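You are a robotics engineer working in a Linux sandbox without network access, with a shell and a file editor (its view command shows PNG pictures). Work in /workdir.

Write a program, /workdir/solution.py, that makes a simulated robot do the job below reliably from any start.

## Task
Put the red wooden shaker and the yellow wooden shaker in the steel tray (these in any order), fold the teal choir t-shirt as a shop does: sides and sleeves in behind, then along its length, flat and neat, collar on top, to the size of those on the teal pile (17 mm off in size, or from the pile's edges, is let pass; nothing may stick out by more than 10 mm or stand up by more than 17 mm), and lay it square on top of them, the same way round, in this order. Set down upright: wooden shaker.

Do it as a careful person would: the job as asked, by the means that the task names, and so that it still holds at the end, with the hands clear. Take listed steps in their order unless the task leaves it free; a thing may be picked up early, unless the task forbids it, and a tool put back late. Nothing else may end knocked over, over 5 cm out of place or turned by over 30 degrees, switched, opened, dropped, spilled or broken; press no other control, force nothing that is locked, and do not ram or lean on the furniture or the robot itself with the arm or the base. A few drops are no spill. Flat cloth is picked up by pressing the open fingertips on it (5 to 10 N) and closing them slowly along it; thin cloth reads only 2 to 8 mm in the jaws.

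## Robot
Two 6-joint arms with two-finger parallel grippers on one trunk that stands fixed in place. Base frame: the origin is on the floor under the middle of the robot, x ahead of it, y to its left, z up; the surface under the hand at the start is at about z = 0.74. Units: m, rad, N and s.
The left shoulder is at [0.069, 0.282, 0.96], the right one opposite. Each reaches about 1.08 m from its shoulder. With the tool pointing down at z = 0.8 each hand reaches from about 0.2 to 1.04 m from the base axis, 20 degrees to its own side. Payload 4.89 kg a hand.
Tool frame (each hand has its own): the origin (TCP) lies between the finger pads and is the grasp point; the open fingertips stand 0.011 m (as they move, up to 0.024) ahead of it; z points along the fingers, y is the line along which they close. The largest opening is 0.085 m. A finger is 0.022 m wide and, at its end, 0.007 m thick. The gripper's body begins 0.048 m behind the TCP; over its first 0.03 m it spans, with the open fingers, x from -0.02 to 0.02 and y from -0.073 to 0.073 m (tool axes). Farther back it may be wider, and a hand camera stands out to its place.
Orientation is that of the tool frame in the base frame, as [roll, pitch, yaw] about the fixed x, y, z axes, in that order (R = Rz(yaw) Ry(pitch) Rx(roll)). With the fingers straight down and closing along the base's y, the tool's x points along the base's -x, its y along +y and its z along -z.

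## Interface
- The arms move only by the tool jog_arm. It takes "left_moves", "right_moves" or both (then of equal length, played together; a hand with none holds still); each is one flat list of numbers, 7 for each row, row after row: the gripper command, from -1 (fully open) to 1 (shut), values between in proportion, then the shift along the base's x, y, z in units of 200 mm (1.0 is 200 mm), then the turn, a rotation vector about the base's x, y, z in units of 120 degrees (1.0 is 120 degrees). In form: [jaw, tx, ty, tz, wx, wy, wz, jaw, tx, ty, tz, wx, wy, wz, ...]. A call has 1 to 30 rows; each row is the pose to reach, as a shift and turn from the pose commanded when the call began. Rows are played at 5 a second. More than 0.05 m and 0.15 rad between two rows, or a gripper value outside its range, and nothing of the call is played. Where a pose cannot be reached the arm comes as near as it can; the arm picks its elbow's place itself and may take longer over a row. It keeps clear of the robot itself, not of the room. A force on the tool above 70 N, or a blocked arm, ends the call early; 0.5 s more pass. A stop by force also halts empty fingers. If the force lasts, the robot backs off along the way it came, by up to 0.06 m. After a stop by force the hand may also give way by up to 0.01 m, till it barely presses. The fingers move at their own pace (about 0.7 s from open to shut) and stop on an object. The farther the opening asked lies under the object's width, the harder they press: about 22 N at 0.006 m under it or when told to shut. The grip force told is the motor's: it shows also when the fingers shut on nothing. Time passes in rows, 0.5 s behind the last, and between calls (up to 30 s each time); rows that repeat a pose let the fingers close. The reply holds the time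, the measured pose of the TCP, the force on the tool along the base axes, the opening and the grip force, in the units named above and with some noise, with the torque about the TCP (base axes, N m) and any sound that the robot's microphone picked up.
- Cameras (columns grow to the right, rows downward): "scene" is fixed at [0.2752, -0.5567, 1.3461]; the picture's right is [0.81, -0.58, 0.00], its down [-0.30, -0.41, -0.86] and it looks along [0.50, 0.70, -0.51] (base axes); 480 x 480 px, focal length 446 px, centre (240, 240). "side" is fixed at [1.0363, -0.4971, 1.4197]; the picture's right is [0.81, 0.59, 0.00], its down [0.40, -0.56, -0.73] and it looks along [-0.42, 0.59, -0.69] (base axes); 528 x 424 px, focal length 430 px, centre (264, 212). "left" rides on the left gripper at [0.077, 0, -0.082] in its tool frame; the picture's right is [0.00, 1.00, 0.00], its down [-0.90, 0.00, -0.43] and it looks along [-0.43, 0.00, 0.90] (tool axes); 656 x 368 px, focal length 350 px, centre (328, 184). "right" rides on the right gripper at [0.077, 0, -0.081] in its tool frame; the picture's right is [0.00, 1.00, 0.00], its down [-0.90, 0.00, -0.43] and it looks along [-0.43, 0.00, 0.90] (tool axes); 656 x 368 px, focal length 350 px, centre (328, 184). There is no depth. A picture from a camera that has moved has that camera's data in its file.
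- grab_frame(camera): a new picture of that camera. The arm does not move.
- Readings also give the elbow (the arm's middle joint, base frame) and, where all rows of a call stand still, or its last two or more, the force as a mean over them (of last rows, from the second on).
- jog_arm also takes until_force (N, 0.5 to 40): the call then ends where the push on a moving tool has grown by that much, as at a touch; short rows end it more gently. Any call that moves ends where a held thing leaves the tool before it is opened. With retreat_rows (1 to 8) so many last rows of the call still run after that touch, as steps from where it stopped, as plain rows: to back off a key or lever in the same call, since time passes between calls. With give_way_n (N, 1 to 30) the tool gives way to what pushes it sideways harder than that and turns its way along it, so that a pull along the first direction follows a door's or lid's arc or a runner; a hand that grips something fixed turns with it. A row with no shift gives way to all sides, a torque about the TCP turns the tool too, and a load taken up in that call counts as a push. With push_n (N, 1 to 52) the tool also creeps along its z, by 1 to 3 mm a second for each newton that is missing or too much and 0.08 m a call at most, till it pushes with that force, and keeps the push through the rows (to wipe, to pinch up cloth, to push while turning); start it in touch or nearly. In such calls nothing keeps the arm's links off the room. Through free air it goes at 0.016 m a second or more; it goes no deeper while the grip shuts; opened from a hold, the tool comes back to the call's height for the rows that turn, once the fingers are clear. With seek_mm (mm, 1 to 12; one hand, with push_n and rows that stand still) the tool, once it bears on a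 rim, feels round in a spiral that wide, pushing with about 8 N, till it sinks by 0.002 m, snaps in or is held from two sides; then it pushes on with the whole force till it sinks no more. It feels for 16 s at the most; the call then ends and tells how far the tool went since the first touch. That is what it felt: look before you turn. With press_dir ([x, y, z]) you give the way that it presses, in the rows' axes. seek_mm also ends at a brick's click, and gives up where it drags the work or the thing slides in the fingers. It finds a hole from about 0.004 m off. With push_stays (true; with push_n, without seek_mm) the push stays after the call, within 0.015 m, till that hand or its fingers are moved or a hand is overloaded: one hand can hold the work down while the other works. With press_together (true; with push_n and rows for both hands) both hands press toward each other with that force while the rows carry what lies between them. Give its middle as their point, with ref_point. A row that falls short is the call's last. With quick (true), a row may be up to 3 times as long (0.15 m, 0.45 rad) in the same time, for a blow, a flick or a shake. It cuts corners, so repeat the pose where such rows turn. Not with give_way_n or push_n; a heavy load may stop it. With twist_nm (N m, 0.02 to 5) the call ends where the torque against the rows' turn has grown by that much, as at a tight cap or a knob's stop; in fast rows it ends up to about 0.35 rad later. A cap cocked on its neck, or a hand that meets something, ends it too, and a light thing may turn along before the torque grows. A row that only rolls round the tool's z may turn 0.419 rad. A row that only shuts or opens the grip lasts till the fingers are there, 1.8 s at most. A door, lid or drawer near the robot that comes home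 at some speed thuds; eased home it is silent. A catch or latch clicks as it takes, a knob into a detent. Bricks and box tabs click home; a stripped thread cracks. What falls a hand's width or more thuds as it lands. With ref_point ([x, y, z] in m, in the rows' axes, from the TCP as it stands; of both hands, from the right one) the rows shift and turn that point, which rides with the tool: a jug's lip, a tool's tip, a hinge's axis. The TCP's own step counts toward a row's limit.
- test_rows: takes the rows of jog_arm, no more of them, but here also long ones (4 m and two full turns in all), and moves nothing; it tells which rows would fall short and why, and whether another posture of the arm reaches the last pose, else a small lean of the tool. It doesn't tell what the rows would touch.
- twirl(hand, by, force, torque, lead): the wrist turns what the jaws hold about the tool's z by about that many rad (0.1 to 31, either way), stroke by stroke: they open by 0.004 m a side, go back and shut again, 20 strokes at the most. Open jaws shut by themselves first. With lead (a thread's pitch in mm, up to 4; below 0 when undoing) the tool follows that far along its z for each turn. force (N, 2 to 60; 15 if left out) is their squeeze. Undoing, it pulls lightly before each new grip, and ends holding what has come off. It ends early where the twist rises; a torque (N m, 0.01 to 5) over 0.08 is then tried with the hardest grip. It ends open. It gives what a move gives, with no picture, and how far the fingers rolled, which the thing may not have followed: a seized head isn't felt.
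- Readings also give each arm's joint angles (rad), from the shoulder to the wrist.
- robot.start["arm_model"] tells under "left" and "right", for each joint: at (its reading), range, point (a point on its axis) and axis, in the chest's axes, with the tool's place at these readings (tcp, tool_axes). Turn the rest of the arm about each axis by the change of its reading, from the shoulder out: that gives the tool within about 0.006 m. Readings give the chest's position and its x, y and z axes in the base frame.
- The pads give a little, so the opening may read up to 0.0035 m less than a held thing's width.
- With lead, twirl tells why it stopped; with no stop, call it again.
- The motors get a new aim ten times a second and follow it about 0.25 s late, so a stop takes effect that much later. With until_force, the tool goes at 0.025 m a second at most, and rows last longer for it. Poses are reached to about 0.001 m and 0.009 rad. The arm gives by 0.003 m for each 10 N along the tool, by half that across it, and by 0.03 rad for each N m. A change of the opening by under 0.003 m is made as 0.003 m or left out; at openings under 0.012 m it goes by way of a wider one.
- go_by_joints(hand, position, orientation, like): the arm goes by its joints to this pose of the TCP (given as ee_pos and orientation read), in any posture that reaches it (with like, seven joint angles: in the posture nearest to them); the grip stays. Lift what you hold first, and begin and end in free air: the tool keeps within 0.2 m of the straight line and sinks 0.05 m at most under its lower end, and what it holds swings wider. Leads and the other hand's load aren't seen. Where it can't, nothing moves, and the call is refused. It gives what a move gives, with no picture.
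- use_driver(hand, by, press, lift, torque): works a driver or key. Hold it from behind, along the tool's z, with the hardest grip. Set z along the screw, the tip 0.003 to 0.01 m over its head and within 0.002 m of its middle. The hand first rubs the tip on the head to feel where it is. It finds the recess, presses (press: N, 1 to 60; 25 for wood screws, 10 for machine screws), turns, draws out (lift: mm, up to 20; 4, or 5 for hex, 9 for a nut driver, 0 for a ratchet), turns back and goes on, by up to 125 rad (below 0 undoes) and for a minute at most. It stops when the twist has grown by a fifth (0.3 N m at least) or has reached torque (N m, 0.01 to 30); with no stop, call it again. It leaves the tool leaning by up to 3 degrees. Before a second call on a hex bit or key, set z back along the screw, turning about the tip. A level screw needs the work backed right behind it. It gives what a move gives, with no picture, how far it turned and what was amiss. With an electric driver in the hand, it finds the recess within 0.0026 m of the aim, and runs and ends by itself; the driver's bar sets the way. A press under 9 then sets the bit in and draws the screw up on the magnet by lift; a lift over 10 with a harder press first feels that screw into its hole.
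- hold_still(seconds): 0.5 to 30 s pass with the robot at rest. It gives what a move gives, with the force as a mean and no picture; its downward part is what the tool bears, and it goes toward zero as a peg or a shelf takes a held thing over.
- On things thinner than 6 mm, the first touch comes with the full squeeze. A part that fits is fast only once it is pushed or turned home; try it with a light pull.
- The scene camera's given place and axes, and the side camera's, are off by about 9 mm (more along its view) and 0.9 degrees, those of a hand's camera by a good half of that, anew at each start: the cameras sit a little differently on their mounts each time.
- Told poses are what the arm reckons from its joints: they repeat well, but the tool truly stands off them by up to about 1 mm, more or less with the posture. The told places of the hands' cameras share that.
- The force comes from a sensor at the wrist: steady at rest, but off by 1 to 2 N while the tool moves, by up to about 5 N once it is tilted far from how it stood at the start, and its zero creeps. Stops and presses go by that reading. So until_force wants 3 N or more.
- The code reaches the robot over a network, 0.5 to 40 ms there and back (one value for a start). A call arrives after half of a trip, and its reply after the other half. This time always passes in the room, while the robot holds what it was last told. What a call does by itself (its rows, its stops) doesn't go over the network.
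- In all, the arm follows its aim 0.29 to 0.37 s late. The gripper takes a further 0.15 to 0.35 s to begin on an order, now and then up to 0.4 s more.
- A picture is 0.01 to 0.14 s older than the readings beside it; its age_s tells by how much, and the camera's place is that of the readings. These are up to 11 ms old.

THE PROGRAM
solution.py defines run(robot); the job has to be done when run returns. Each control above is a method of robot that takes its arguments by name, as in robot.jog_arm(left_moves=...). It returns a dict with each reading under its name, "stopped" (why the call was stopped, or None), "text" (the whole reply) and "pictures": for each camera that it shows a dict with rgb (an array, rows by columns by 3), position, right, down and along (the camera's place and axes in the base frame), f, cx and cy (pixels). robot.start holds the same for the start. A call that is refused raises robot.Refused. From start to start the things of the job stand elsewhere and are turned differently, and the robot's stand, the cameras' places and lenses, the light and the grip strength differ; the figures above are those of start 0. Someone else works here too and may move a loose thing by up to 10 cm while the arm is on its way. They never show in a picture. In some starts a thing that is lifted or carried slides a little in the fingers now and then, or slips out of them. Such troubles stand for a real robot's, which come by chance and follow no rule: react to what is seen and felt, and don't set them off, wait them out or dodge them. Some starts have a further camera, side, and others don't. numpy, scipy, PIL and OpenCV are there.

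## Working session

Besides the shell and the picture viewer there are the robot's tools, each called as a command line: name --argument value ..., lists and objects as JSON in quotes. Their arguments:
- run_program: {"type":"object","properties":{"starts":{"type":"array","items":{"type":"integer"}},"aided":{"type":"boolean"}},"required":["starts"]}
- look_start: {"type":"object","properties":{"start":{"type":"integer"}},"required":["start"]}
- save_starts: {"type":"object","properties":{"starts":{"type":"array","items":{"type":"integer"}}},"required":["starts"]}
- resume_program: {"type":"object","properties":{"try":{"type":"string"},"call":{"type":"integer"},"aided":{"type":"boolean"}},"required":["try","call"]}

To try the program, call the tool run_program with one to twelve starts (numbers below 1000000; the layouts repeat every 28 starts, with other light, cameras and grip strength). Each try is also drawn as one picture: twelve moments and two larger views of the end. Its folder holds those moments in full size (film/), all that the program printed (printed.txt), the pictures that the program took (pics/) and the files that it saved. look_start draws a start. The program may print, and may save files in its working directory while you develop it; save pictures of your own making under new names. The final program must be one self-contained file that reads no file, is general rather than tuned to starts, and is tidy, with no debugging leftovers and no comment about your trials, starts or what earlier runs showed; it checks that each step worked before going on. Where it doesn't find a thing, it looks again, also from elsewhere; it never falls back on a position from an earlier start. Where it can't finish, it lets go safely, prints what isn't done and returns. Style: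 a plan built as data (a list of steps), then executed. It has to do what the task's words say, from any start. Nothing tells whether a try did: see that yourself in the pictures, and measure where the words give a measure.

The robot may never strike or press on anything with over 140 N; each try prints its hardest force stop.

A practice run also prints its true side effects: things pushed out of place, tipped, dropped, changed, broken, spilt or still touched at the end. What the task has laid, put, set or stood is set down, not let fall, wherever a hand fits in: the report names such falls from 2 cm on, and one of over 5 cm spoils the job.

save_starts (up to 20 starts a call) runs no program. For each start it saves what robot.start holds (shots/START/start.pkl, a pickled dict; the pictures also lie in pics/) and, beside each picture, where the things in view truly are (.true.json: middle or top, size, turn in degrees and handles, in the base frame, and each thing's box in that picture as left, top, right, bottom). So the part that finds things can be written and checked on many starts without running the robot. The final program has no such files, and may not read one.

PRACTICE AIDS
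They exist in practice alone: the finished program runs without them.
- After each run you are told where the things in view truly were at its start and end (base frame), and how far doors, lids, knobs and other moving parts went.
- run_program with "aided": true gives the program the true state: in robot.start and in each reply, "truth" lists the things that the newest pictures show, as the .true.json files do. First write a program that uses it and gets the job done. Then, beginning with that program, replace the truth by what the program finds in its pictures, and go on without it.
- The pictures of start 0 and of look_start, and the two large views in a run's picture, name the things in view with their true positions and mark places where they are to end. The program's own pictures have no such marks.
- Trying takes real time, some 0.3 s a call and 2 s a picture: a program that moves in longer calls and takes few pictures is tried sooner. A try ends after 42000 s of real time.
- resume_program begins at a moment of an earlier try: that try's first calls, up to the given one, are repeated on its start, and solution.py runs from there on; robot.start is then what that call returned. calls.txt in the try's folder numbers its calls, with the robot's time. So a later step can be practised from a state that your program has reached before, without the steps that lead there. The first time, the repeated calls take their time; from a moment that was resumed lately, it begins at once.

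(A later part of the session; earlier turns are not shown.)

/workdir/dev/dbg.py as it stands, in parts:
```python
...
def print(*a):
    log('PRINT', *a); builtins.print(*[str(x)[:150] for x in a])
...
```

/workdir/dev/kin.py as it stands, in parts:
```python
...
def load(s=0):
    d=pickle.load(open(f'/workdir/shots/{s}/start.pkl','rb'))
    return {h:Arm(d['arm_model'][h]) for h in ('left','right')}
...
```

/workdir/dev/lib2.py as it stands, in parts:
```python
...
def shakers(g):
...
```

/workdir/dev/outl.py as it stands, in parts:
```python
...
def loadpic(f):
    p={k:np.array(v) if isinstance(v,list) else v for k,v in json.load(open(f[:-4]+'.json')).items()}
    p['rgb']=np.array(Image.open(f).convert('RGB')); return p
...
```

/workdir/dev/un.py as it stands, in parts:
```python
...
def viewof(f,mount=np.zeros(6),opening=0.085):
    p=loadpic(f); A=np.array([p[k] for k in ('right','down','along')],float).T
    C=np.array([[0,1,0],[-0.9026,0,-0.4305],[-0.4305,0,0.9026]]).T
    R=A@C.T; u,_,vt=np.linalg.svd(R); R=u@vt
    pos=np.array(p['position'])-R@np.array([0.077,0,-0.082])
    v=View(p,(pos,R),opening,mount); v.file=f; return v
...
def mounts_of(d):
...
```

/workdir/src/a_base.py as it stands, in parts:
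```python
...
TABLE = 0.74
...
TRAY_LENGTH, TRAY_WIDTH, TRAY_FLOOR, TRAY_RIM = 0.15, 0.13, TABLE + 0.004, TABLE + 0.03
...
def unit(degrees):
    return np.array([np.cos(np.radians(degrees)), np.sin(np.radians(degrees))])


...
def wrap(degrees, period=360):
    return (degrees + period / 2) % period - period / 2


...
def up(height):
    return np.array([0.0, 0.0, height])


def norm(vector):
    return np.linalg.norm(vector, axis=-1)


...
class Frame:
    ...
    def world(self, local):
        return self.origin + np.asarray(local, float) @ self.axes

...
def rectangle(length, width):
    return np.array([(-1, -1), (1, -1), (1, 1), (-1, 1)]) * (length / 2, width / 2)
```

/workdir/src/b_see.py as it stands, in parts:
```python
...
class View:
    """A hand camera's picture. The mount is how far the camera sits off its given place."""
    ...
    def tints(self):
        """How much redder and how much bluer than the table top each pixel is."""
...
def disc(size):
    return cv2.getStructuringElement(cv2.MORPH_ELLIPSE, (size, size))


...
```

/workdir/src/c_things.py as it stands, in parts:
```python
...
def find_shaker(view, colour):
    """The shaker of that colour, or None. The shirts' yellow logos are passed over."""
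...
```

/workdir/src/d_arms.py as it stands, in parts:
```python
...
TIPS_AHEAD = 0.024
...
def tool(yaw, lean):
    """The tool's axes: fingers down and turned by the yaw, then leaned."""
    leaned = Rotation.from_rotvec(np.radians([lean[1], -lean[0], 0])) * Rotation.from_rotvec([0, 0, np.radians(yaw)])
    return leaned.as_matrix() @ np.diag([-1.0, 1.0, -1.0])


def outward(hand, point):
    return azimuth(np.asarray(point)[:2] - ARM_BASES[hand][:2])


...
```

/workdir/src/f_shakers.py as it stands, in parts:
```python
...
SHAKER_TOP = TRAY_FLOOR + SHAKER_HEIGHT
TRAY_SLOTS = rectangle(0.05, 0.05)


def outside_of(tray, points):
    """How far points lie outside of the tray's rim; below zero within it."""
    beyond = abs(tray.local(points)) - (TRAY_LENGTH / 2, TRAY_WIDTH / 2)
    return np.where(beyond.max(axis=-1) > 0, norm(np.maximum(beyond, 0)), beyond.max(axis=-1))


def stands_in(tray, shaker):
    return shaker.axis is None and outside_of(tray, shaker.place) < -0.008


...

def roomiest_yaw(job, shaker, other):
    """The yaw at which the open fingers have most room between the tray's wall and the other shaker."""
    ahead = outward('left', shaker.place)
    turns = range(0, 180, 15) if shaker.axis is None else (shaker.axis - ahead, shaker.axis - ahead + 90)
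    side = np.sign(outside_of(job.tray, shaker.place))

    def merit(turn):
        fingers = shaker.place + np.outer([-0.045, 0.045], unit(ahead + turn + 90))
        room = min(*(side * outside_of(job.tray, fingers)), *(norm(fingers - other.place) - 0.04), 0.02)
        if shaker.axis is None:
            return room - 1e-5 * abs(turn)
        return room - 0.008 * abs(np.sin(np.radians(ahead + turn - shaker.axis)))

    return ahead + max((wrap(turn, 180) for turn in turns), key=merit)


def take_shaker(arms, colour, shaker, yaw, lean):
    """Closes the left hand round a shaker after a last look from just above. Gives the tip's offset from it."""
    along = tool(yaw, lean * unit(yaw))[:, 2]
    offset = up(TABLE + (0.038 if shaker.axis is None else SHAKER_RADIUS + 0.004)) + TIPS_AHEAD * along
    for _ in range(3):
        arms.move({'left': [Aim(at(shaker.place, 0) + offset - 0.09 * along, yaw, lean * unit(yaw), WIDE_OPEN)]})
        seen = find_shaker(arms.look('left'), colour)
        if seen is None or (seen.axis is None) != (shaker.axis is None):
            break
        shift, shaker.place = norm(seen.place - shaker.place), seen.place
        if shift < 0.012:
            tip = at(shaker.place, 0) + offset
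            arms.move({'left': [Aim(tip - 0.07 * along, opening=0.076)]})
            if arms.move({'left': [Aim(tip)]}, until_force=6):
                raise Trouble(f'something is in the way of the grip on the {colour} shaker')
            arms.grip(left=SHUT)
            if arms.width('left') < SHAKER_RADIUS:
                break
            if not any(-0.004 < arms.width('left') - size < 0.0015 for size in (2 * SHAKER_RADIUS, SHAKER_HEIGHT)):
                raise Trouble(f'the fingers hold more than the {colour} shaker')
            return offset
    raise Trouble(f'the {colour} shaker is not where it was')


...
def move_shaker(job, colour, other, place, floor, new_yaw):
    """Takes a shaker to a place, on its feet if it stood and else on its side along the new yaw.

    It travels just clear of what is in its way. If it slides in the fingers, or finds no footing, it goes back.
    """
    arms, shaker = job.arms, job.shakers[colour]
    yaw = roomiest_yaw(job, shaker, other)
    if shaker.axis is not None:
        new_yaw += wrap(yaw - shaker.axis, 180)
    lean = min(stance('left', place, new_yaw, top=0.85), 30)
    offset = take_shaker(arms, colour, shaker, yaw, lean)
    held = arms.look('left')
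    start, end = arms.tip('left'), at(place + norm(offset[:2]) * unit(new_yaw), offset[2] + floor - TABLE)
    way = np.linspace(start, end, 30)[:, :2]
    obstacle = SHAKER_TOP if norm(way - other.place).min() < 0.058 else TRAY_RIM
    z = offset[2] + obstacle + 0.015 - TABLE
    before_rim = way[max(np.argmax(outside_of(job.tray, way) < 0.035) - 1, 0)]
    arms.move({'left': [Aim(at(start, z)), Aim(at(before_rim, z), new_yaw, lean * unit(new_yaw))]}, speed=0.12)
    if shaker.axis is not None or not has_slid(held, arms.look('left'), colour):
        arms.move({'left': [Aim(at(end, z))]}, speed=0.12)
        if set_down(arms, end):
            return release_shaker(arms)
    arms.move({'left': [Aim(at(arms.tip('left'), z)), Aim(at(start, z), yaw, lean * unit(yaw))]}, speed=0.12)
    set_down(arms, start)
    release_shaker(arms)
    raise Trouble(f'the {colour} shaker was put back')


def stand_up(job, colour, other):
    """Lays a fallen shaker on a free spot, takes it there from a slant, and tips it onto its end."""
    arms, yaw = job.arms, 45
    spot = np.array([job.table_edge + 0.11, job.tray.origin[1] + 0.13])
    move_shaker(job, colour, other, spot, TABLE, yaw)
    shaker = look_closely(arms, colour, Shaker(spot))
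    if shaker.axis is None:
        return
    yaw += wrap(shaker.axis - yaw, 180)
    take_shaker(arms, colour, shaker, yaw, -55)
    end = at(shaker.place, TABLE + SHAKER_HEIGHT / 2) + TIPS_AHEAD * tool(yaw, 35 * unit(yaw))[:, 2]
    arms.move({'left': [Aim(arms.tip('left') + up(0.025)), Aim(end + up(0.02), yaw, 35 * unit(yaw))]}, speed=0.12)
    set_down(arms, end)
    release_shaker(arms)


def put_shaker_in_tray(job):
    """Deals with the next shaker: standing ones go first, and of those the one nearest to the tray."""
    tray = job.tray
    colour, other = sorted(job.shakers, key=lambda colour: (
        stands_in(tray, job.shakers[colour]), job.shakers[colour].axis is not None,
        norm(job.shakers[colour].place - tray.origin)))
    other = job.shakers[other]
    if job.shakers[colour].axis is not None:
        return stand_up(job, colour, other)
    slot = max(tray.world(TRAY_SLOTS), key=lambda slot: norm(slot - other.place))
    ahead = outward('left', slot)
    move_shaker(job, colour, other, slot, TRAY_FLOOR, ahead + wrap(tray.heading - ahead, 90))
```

View /workdir/dev/m.png

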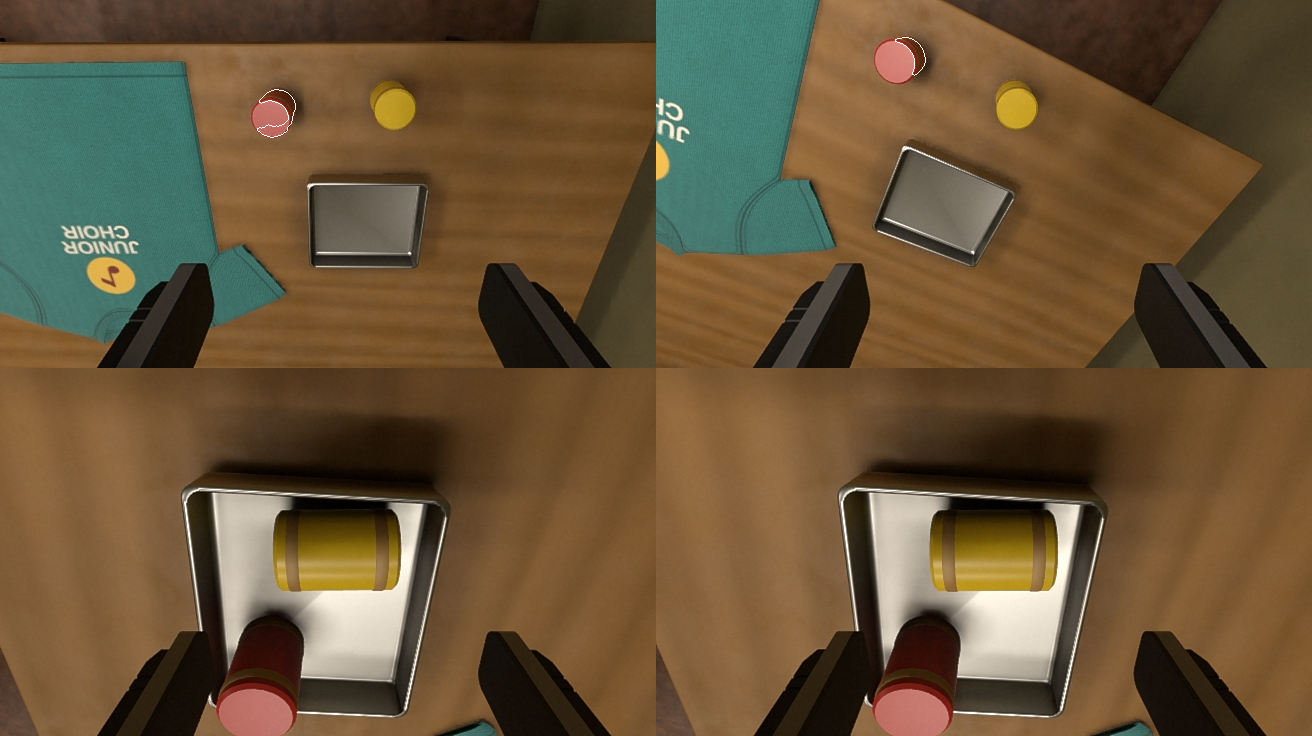

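View /workdir/runs/031_start108/film.png

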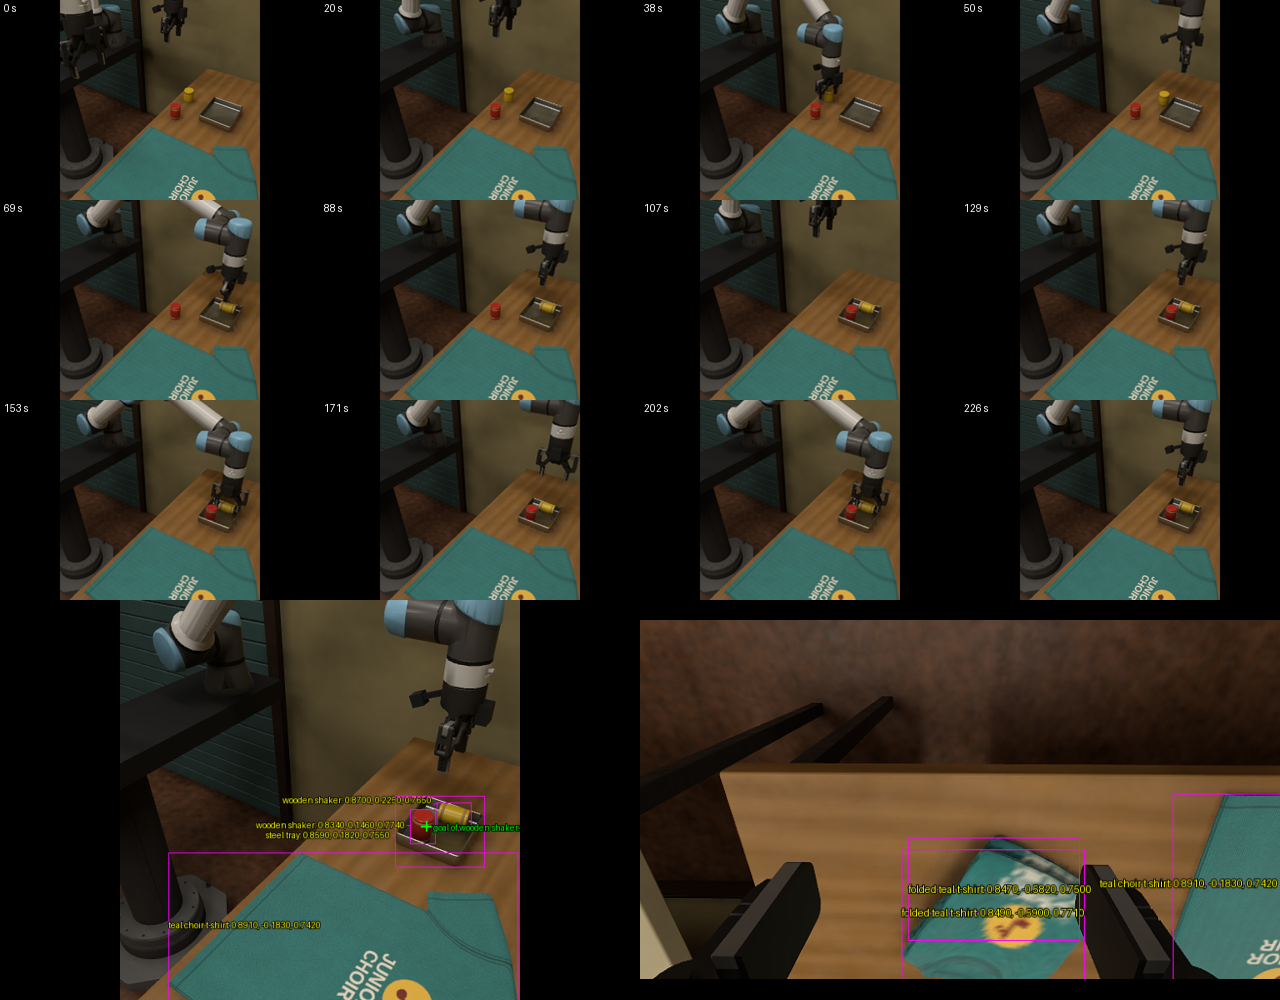

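```bash
cd /workdir; python - <<'E'
def sub(f,a,b):
    s=open(f).read(); assert s.count(a)==1,(f,a); open(f,'w').write(s.replace(a,b))
f='src/f_shakers.py'; s=open(f).read()
a=s.index('def roomiest_yaw'); b=s.index('    for _ in range(3):\n        arms.move')
s=s[:a]+'''def roomiest_grip(job, shaker, other):
    """The yaw and the height at which the open fingers have most room between the tray's wall and the other shaker.

    A shaker on its side may also be taken by the top of its ends, with the fingertips above the wall.
    """
    ahead = outward('left', shaker.place)
    side = np.sign(outside_of(job.tray, shaker.place))
    if shaker.axis is None:
        grips = [(ahead + turn, STANDING_GRIP) for turn in sorted(range(-90, 90, 15), key=abs)]
    else:
        grips = [(ahead + wrap(shaker.axis + turn - ahead, 180), height)
                 for turn, height in ((0, LYING_GRIP), (90, LYING_GRIP), (90, GRIP_OVER_RIM))]

    def room(grip):
        yaw, height = grip
        fingers = shaker.place + np.outer([-0.045, 0.045], unit(yaw + 90))
        to_wall = side * outside_of(job.tray, fingers) if height < GRIP_OVER_RIM else []
        return min(*to_wall, *(norm(fingers - other.place) - 0.04), 0.02)

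    return max(grips, key=room)


def take_shaker(arms, colour, shaker, yaw, lean, height):
    """Closes the left hand round a shaker after a last look from just above. Gives the tip's offset from it."""
    along = tool(yaw, lean * unit(yaw))[:, 2]
    offset = up(height) + TIPS_AHEAD * along
'''+s[b:]
open(f,'w').write(s)
sub(f,"""TRAY_SLOTS = rectangle(0.05, 0.05)
""","""TRAY_SLOTS = rectangle(0.05, 0.05)
STANDING_GRIP, LYING_GRIP, GRIP_OVER_RIM = TABLE + 0.038, TABLE + 0.025, TRAY_RIM + 0.019
""")
sub(f,"    yaw = roomiest_yaw(job, shaker, other)\n","    yaw, height = roomiest_grip(job, shaker, other)\n")
sub(f,"take_shaker(arms, colour, shaker, yaw, lean)\n    held","take_shaker(arms, colour, shaker, yaw, lean, height)\n    held")
sub(f,"take_shaker(arms, colour, shaker, yaw, -55)","take_shaker(arms, colour, shaker, yaw, -55, LYING_GRIP)")
s=open(f).read(); a=s.index('def put_shaker_in_tray')
s=s[:a]+'''def freest_slot(tray, other):
    return max(tray.world(TRAY_SLOTS), key=lambda slot: norm(slot - other.place))


def put_shaker_in_tray(job):
    """Deals with the next shaker: one that blocks the tray's middle, else the nearest of those that stand outside."""
    tray = job.tray

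    def rank(colour):
        shaker = job.shakers[colour]
        blocks = norm(freest_slot(tray, shaker) - shaker.place) < (0.052 if shaker.axis is None else 0.062)
        return not blocks, stands_in(tray, shaker), shaker.axis is not None, norm(shaker.place - tray.origin)

    colour, other = sorted(job.shakers, key=rank)
    other = job.shakers[other]
    if job.shakers[colour].axis is not None:
        return stand_up(job, colour, other)
    slot = freest_slot(tray, other)
    ahead = outward('left', slot)
    move_shaker(job, colour, other, slot, TRAY_FLOOR, ahead + wrap(tray.heading - ahead, 90))
'''
open(f,'w').write(s)
sub('src/b_see.py',"""        painted = redness > 0.22 if colour == 'red' else \\
            (3 * redness + blueness < -0.5) & (blueness < 0.05) & (abs(redness + 0.1) < 0.25)
""","""        if colour == 'red':
            pale_with_glare = (redness > 0.05) & (blueness > 0.42)
            painted = (redness > 0.22) | pale_with_glare
        else:
            painted = (3 * redness + blueness < -0.5) & (blueness < 0.05) & (abs(redness + 0.1) < 0.25)
""")
E
cat > dev/t45.py <<'E'
# shaker finder on all logged views, current src
exec(open('/workdir/dev/un.py').read())
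cv2.setNumThreads(1)
D=pickle.load(open('/workdir/dev/shk.pkl','rb'))
d='/workdir/runs/031_start108'
D+=[(glob.glob(d+f'/pics/{n:03d}_*.png')[0],None,.085,mounts_of(d)['left'],'x',[np.array([.708,.084,.77])]) for n in (17,26,28,43,52,54,75,85,87)]
new=View.paint
def old(self,colour):
    redness,_=self.tints(); p=cv2.morphologyEx((redness>.22).astype(np.uint8)&self.clear,cv2.MORPH_OPEN,disc(5)); return cv2.morphologyEx(p,cv2.MORPH_CLOSE,disc(13))
def job(i):
    f,pose,w,m,by,T=D[i]
    v=viewof(f,np.array(m)) if pose is None else View(loadpic(f),[np.array(x) for x in pose],w,np.array(m)); out=[]
    for p in (old,new):
        View.paint=p
        try: s=find_shaker(v,'red')
        except Trouble: s=None
        if s is None: out.append('none'); continue
        if T is None: out.append('ok' if s.axis is None else 'wrong'); continue
        if not T: out.append('?'); continue
        t=min(T,key=lambda t:norm(t[:2]-s.place)); e=norm(t[:2]-s.place)
        out.append('far' if e>.008 else 'ok' if (t[2]<.768)==(s.axis is not None) else 'wrong')
    return f.split('runs/')[1],by,*out
from multiprocessing import Pool
from collections import Counter
with Pool(2) as p: R=p.map(job,range(len(D)),8)
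print(Counter(r[2:] for r in R))
for r in R:
    if r[2]!=r[3] or r[3] in ('far','wrong'): print(r)
E
export OMP_NUM_THREADS=1 OPENBLAS_NUM_THREADS=1; time python dev/t45.py
```

```text
Counter({('ok', 'ok'): 521, ('none', 'none'): 336, ('none', 'ok'): 40, ('far', 'far'): 2})
('022_start12/pics/017_left.png', 'topple/take_shaker', 'none', 'ok')
('023_start27/pics/017_left.png', 'look_at_shakers/search', 'none', 'ok')
('023_start27/pics/026_left.png', 'look_at_shakers/search', 'none', 'ok')
('023_start27/pics/028_left.png', 'look_at_shakers/search', 'none', 'ok')
('023_start27/pics/048_left.png', 'look_at_shakers/search', 'none', 'ok')
('023_start27/pics/057_left.png', 'look_at_shakers/search', 'none', 'ok')
('023_start27/pics/060_left.png', 'look_at_shakers/search', 'none', 'ok')
('024_start27/pics/017_left.png', 'look_at_shakers/search', 'none', 'ok')
('024_start27/pics/026_left.png', 'look_at_shakers/search', 'none', 'ok')
('024_start27/pics/028_left.png', 'look_at_shakers/search', 'none', 'ok')
('024_start27/pics/048_left.png', 'look_at_shakers/search', 'none', 'ok')
('024_start27/pics/057_left.png', 'look_at_shakers/search', 'none', 'ok')
('024_start27/pics/060_left.png', 'look_at_shakers/search', 'none', 'ok')
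('025_start27/pics/017_left.png', 'look_at_shakers/search', 'none', 'ok')
('025_start27/pics/027_left.png', 'look_at_shakers/search', 'none', 'ok')
('025_start27/pics/029_left.png', 'look_at_shakers/search', 'none', 'ok')
('025_start27/pics/049_left.png', 'look_at_shakers/search', 'none', 'ok')
('025_start27/pics/058_left.png', 'look_at_shakers/search', 'none', 'ok')
('025_start27/pics/061_left.png', 'look_at_shakers/search', 'none', 'ok')
('028_start54/pics/069_left.png', 'move_shaker/take_shaker', 'far', 'far')
('028_start54/pics/090_left.png', 'move_shaker/take_shaker', 'far', 'far')
('028_start55/pics/017_left.png', 'look_at_shakers/search', 'none', 'ok')
('028_start55/pics/026_left.png', 'look_at_shakers/search', 'none', 'ok')
('028_start55/pics/028_left.png', 'look_at_shakers/search', 'none', 'ok')
('028_start55/pics/048_left.png', 'look_at_shakers/search', 'none', 'ok')
('028_start55/pics/057_left.png', 'look_at_shakers/search', 'none', 'ok')
('028_start55/pics/060_left.png', 'look_at_shakers/search', 'none', 'ok')
('029_start80/pics/017_left.png', 'look_at_shakers/search', 'none', 'ok')
('029_start80/pics/026_left.png', 'look_at_shakers/search', 'none', 'ok')
('029_start80/pics/029_left.png', 'look_at_shakers/search', 'none', 'ok')
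('029_start80/pics/048_left.png', 'look_at_shakers/search', 'none', 'ok')
('029_start80/pics/057_left.png', 'look_at_shakers/search', 'none', 'ok')
('029_start80/pics/060_left.png', 'look_at_shakers/search', 'none', 'ok')
('031_start108/pics/017_left.png', 'x', 'none', 'ok')
('031_start108/pics/026_left.png', 'x', 'none', 'ok')
('031_start108/pics/028_left.png', 'x', 'none', 'ok')
('031_start108/pics/043_left.png', 'x', 'none', 'ok')
('031_start108/pics/052_left.png', 'x', 'none', 'ok')
('031_start108/pics/054_left.png', 'x', 'none', 'ok')
('031_start108/pics/075_left.png', 'x', 'none', 'ok')
('031_start108/pics/085_left.png', 'x', 'none', 'ok')
('031_start108/pics/087_left.png', 'x', 'none', 'ok')
real	1m14.563s
user	2m18.326s
sys	0m4.231s
```

```bash
cd /workdir && wc -l src/*.py && ls
```

```text
   74 src/a_base.py
  208 src/b_see.py
  103 src/c_things.py
  125 src/c_wear.py
  148 src/d_arms.py
   95 src/e_look.py
  190 src/f_shakers.py
  277 src/g_cloth.py
   98 src/z_plan.py
 1318 total
dev
pics
runs
shots
solution.py
src
src_bak1
src_bak2
src_bak3
src_bak4
src_bak5
start0
```

```bash
cd /workdir && cat src/a_base.py src/f_shakers.py src/z_plan.py
```

```text
"""Puts two shakers in a tray, folds a t-shirt as a shop does and lays it on its pile."""
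from dataclasses import dataclass

import cv2
import numpy as np
from scipy.interpolate import CubicHermiteSpline
from scipy.optimize import brentq, least_squares, minimize
from scipy.spatial.transform import Rotation

TABLE = 0.74
HANDS = ('left', 'right')

# The shirt's left half as it lies face up: u from the hem to the collar, v to the left.
COLLAR = [(0.436, 0.067), (0.449, 0.053), (0.439, 0.038), (0.433, 0.012)]
OPEN_HALF = [(0.0, 0.166), (0.262, 0.166), (0.247, 0.205), (0.342, 0.261), (0.399, 0.16)] + COLLAR
LOGO_U, LOGO_RADIUS = 0.303, 0.035
FOLDED_LENGTH, FOLDED_WIDTH, FOLDED_THICKNESS = 0.229, 0.189, 0.021
PILE_TOP = TABLE + 2 * FOLDED_THICKNESS
SHAKER_RADIUS, SHAKER_HEIGHT = 0.021, 0.06
TRAY_LENGTH, TRAY_WIDTH, TRAY_FLOOR, TRAY_RIM = 0.15, 0.13, TABLE + 0.004, TABLE + 0.03


class Trouble(Exception):
    """A step did not go as it should."""


# ---------------------------------------------------------------- geometry

def unit(degrees):
    return np.array([np.cos(np.radians(degrees)), np.sin(np.radians(degrees))])


def azimuth(vector):
    return float(np.degrees(np.arctan2(vector[1], vector[0])))


def wrap(degrees, period=360):
    return (degrees + period / 2) % period - period / 2


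def at(point, z):
    return np.array([point[0], point[1], z])


def up(height):
    return np.array([0.0, 0.0, height])


def norm(vector):
    return np.linalg.norm(vector, axis=-1)


@dataclass
class Frame:
    """A place and a heading on the table; u runs along the heading and v to its left."""
    origin: np.ndarray
    heading: float

    @property
    def axes(self):
        return np.array([unit(self.heading), unit(self.heading + 90)])

    def world(self, local):
        return self.origin + np.asarray(local, float) @ self.axes

    def local(self, world):
        return (np.asarray(world, float)[..., :2] - self.origin) @ self.axes.T

    def moved(self, u=0.0, v=0.0, turn=0.0):
        return Frame(self.world([u, v]), self.heading + turn)


def rectangle(length, width):
    return np.array([(-1, -1), (1, -1), (1, 1), (-1, 1)]) * (length / 2, width / 2)


# ---------------------------------------------------------------- the shakers

SHAKER_COLOURS = ('red', 'yellow')
SHAKER_TOP = TRAY_FLOOR + SHAKER_HEIGHT
TRAY_SLOTS = rectangle(0.05, 0.05)
STANDING_GRIP, LYING_GRIP, GRIP_OVER_RIM = TABLE + 0.038, TABLE + 0.025, TRAY_RIM + 0.019


def outside_of(tray, points):
    """How far points lie outside of the tray's rim; below zero within it."""
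    beyond = abs(tray.local(points)) - (TRAY_LENGTH / 2, TRAY_WIDTH / 2)
    return np.where(beyond.max(axis=-1) > 0, norm(np.maximum(beyond, 0)), beyond.max(axis=-1))


def stands_in(tray, shaker):
    return shaker.axis is None and outside_of(tray, shaker.place) < -0.008


def look_closely(arms, colour, shaker):
    return search(arms, 'left', vantages(shaker.place, 0.24), lambda view: find_shaker(view, colour),
                  f'the {colour} shaker')


def look_at_shakers(job):
    """Looks for the tray and for both shakers."""
    arms, found = job.arms, {}
    middle = np.array([job.table_edge + 0.17, job.shirt_side + 0.17])

    def aims():
        yield vantage(middle, 0.42)
        if found.get('tray'):
            yield from vantages(found['tray'].origin, 0.28)[:3]
        yield from vantages(middle, 0.42)[1:]

    def gather(view):
        found['tray'] = found.get('tray') or find_tray(view)
        for colour in SHAKER_COLOURS:
            shaker = found.get(colour) or find_shaker(view, colour)
            on_table = shaker and shaker.place[0] > job.table_edge and shaker.place[1] < middle[1] + 0.3
            found[colour] = shaker if on_table else None
        return found if all(found.values()) else None

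    search(arms, 'left', aims(), gather, 'the tray or a shaker')
    job.tray = found.pop('tray')
    job.shakers = {colour: shaker if shaker.axis is None and outside_of(job.tray, shaker.place) > 0.03
                   else look_closely(arms, colour, shaker) for colour, shaker in found.items()}


def shakers_in_tray(job):
    return all(stands_in(job.tray, shaker) for shaker in job.shakers.values())


def stance(hand, point, yaw, top=TABLE + 0.035):
    """The least lean along the yaw with which the hand reaches the point, from the table up to top."""
    for lean in range(0, 36):
        if all(stretch(hand, at(point, z), yaw, lean * unit(yaw)) <= LONGEST_STRETCH for z in (TABLE, top)):
            return lean
    return np.inf


def roomiest_grip(job, shaker, other):
    """The yaw and the height at which the open fingers have most room between the tray's wall and the other shaker.

    A shaker on its side may also be taken by the top of its ends, with the fingertips above the wall.
    """
    ahead = outward('left', shaker.place)
    side = np.sign(outside_of(job.tray, shaker.place))
    if shaker.axis is None:
        grips = [(ahead + turn, STANDING_GRIP) for turn in sorted(range(-90, 90, 15), key=abs)]
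    else:
        grips = [(ahead + wrap(shaker.axis + turn - ahead, 180), height)
                 for turn, height in ((0, LYING_GRIP), (90, LYING_GRIP), (90, GRIP_OVER_RIM))]

    def room(grip):
        yaw, height = grip
        fingers = shaker.place + np.outer([-0.045, 0.045], unit(yaw + 90))
        to_wall = side * outside_of(job.tray, fingers) if height < GRIP_OVER_RIM else []
        return min(*to_wall, *(norm(fingers - other.place) - 0.04), 0.02)

    return max(grips, key=room)


def take_shaker(arms, colour, shaker, yaw, lean, height):
    """Closes the left hand round a shaker after a last look from just above. Gives the tip's offset from it."""
    along = tool(yaw, lean * unit(yaw))[:, 2]
    offset = up(height) + TIPS_AHEAD * along
    for _ in range(3):
        arms.move({'left': [Aim(at(shaker.place, 0) + offset - 0.09 * along, yaw, lean * unit(yaw), WIDE_OPEN)]})
        seen = find_shaker(arms.look('left'), colour)
        if seen is None or (seen.axis is None) != (shaker.axis is None):
            break
        shift, shaker.place = norm(seen.place - shaker.place), seen.place
        if shift < 0.012:
            tip = at(shaker.place, 0) + offset
            arms.move({'left': [Aim(tip - 0.07 * along, opening=0.076)]})
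            if arms.move({'left': [Aim(tip)]}, until_force=6):
                raise Trouble(f'something is in the way of the grip on the {colour} shaker')
            arms.grip(left=SHUT)
            if arms.width('left') < SHAKER_RADIUS:
                break
            if not any(-0.004 < arms.width('left') - size < 0.0015 for size in (2 * SHAKER_RADIUS, SHAKER_HEIGHT)):
                raise Trouble(f'the fingers hold more than the {colour} shaker')
            return offset
    raise Trouble(f'the {colour} shaker is not where it was')


def has_slid(before, after, colour):
    """Whether the held shaker hangs lower in the later picture."""
    middle = int(before.middle[0])
    was, now = (view.paint(colour)[120:-3, middle - 20:middle + 21].mean(axis=1) for view in (before, after))
    return min(range(80), key=lambda rows: abs(was[rows:] - now[:len(now) - rows]).mean()) > 7


def set_down(arms, tip):
    """Lowers the left hand till what it holds touches. Tells whether it did so at about the tip's height."""
    touched = arms.move({'left': [Aim(tip - up(0.012))]}, until_force=4)
    return touched and arms.tip('left')[2] < tip[2] + 0.018


def release_shaker(arms):
    arms.grip(left=min(arms.width('left') + 0.014, WIDE_OPEN))
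    arms.move({'left': [Aim(arms.tip('left') + up(0.08))]}, speed=0.15)


def move_shaker(job, colour, other, place, floor, new_yaw):
    """Takes a shaker to a place, on its feet if it stood and else on its side along the new yaw.

    It travels just clear of what is in its way. If it slides in the fingers, or finds no footing, it goes back.
    """
    arms, shaker = job.arms, job.shakers[colour]
    yaw, height = roomiest_grip(job, shaker, other)
    if shaker.axis is not None:
        new_yaw += wrap(yaw - shaker.axis, 180)
    lean = min(stance('left', place, new_yaw, top=0.85), 30)
    offset = take_shaker(arms, colour, shaker, yaw, lean, height)
    held = arms.look('left')
    start, end = arms.tip('left'), at(place + norm(offset[:2]) * unit(new_yaw), offset[2] + floor - TABLE)
    way = np.linspace(start, end, 30)[:, :2]
    obstacle = SHAKER_TOP if norm(way - other.place).min() < 0.058 else TRAY_RIM
    z = offset[2] + obstacle + 0.015 - TABLE
    before_rim = way[max(np.argmax(outside_of(job.tray, way) < 0.035) - 1, 0)]
    arms.move({'left': [Aim(at(start, z)), Aim(at(before_rim, z), new_yaw, lean * unit(new_yaw))]}, speed=0.12)
    if shaker.axis is not None or not has_slid(held, arms.look('left'), colour):
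        arms.move({'left': [Aim(at(end, z))]}, speed=0.12)
        if set_down(arms, end):
            return release_shaker(arms)
    arms.move({'left': [Aim(at(arms.tip('left'), z)), Aim(at(start, z), yaw, lean * unit(yaw))]}, speed=0.12)
    set_down(arms, start)
    release_shaker(arms)
    raise Trouble(f'the {colour} shaker was put back')


def stand_up(job, colour, other):
    """Lays a fallen shaker on a free spot, takes it there from a slant, and tips it onto its end."""
    arms, yaw = job.arms, 45
    spot = np.array([job.table_edge + 0.11, job.tray.origin[1] + 0.13])
    move_shaker(job, colour, other, spot, TABLE, yaw)
    shaker = look_closely(arms, colour, Shaker(spot))
    if shaker.axis is None:
        return
    yaw += wrap(shaker.axis - yaw, 180)
    take_shaker(arms, colour, shaker, yaw, -55, LYING_GRIP)
    end = at(shaker.place, TABLE + SHAKER_HEIGHT / 2) + TIPS_AHEAD * tool(yaw, 35 * unit(yaw))[:, 2]
    arms.move({'left': [Aim(arms.tip('left') + up(0.025)), Aim(end + up(0.02), yaw, 35 * unit(yaw))]}, speed=0.12)
    set_down(arms, end)
    release_shaker(arms)


def freest_slot(tray, other):
    return max(tray.world(TRAY_SLOTS), key=lambda slot: norm(slot - other.place))


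def put_shaker_in_tray(job):
    """Deals with the next shaker: one that blocks the tray's middle, else the nearest of those that stand outside."""
    tray = job.tray

    def rank(colour):
        shaker = job.shakers[colour]
        blocks = norm(freest_slot(tray, shaker) - shaker.place) < (0.052 if shaker.axis is None else 0.062)
        return not blocks, stands_in(tray, shaker), shaker.axis is not None, norm(shaker.place - tray.origin)

    colour, other = sorted(job.shakers, key=rank)
    other = job.shakers[other]
    if job.shakers[colour].axis is not None:
        return stand_up(job, colour, other)
    slot = freest_slot(tray, other)
    ahead = outward('left', slot)
    move_shaker(job, colour, other, slot, TRAY_FLOOR, ahead + wrap(tray.heading - ahead, 90))


# ---------------------------------------------------------------- the plan

LET_PASS = 0.017


@dataclass
class Step:
    """An action, with the look and the check that tell whether it is still needed.

    A step without an action only checks; if it is not met, that is reported and the plan goes on.
    """
    name: str
    look: callable
    done: callable
    action: callable = None
    tries: int = 3


def lies_at(shirt, goal, distance, angle):
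    frame = shirt.frame
    return norm(frame.origin - goal.origin) < distance and abs(wrap(frame.heading - goal.heading)) < angle


def has_pile_size(job):
    return all(abs(np.array(job.shirt.size()) - (FOLDED_LENGTH, FOLDED_WIDTH)) <= LET_PASS)


PLAN = [
    Step('look the table over', None, lambda job: job.shirt_side is not None, survey),
    Step('put the shakers in the tray', look_at_shakers, shakers_in_tray, put_shaker_in_tray, tries=10),
    Step('bring the hem within reach', look_at_shirt, lambda job: hem_stance(job.shirt.frame) <= 20, swing_hem),
    Step('fold the first side in', look_at_shirt, lambda job: job.shirt.stage >= HALF_FOLDED, fold_first_side),
    Step('fold the second side in', look_at_shirt, lambda job: job.shirt.stage >= STRIP, fold_second_side),
    Step('turn the strip', look_at_shirt, lambda job: lies_at(job.shirt, slanted(job), 0.03, 7), turn_strip),
    Step('fold it along its length', look_at_shirt, lambda job: job.shirt.stage == PACKET, fold_length),
    Step("have it at the pile's size", None, has_pile_size),
    Step('make room for the pile', look_at_shirt, lambda job: lies_at(job.shirt, beyond(dock(job)), 0.025, 8),
         lambda job: slide_packet(job, beyond(dock(job)))),
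    Step('fetch the pile', look_at_pile, lambda job: lies_at(job.pile, dock(job), 0.05, 15),
         lambda job: push_pile(job, dock(job))),
    Step('line the shirt up with the pile', look_at_shirt,
         lambda job: lies_at(job.shirt, beyond(job.pile.frame), 0.012, 4),
         lambda job: slide_packet(job, beyond(job.pile.frame))),
    Step('lay the shirt on the pile', look_for_packet, lambda job: job.laid, lay_on_pile),
    Step('have it square on the pile', None, lambda job: lies_at(job.shirt, job.pile.frame, LET_PASS, 6)),
    Step('put the pile back', look_at_pile, lambda job: lies_at(job.pile, job.pile_home, 0.035, 15),
         lambda job: push_pile(job, job.pile_home)),
    Step('have the shakers still in the tray', look_at_shakers, shakers_in_tray),
]


def let_go(job):
    """Sets down on the table whatever the hands still hold, opens them and lifts them clear."""
    arms = job.arms
    shut = [hand for hand in HANDS if arms.openings[hand] == SHUT]
    if shut:
        arms.grip(**dict.fromkeys(shut, SHUT))
        holding = [hand for hand in shut if arms.width(hand) > EMPTY_JAWS]
        if holding:
            x, _, z = np.min([arms.tip(hand) for hand in holding], axis=0)
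            if x < job.table_edge:
                arms.shift(holding, np.array([job.table_edge + 0.3 - x, 0, 0]), speed=0.15)
            arms.shift(holding, up(TABLE - z), until_force=4)
        arms.grip(**{hand: min(arms.width(hand) + 0.025, WIDE_OPEN) for hand in shut})
    low = [hand for hand in HANDS if arms.tip(hand)[2] < 0.89]
    if low:
        arms.move({hand: [Aim(at(arms.tip(hand), 0.9))] for hand in low}, speed=0.15)


def carry_out(step, job):
    """Looks, checks and acts in turn till the step is done or its tries are spent. Tells which."""
    for tries_left in range(step.tries if step.action else 0, -1, -1):
        try:
            if step.look:
                step.look(job)
            if step.done(job):
                return True
            if tries_left:
                step.action(job)
        except Trouble as trouble:
            print(f'{step.name}: {trouble}')
            try:
                let_go(job)
            except Trouble as further:
                print(f'letting go: {further}')
    return False


def run(robot):
    job, not_done = Job(Arms(robot)), []
    for index, step in enumerate(PLAN):
        if not carry_out(step, job):
            not_done += PLAN[index:] if step.action else [step]
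            if step.action:
                break
    print('Not done: ' + '; '.join(step.name for step in not_done) if not_done else 'The job is done.')
```

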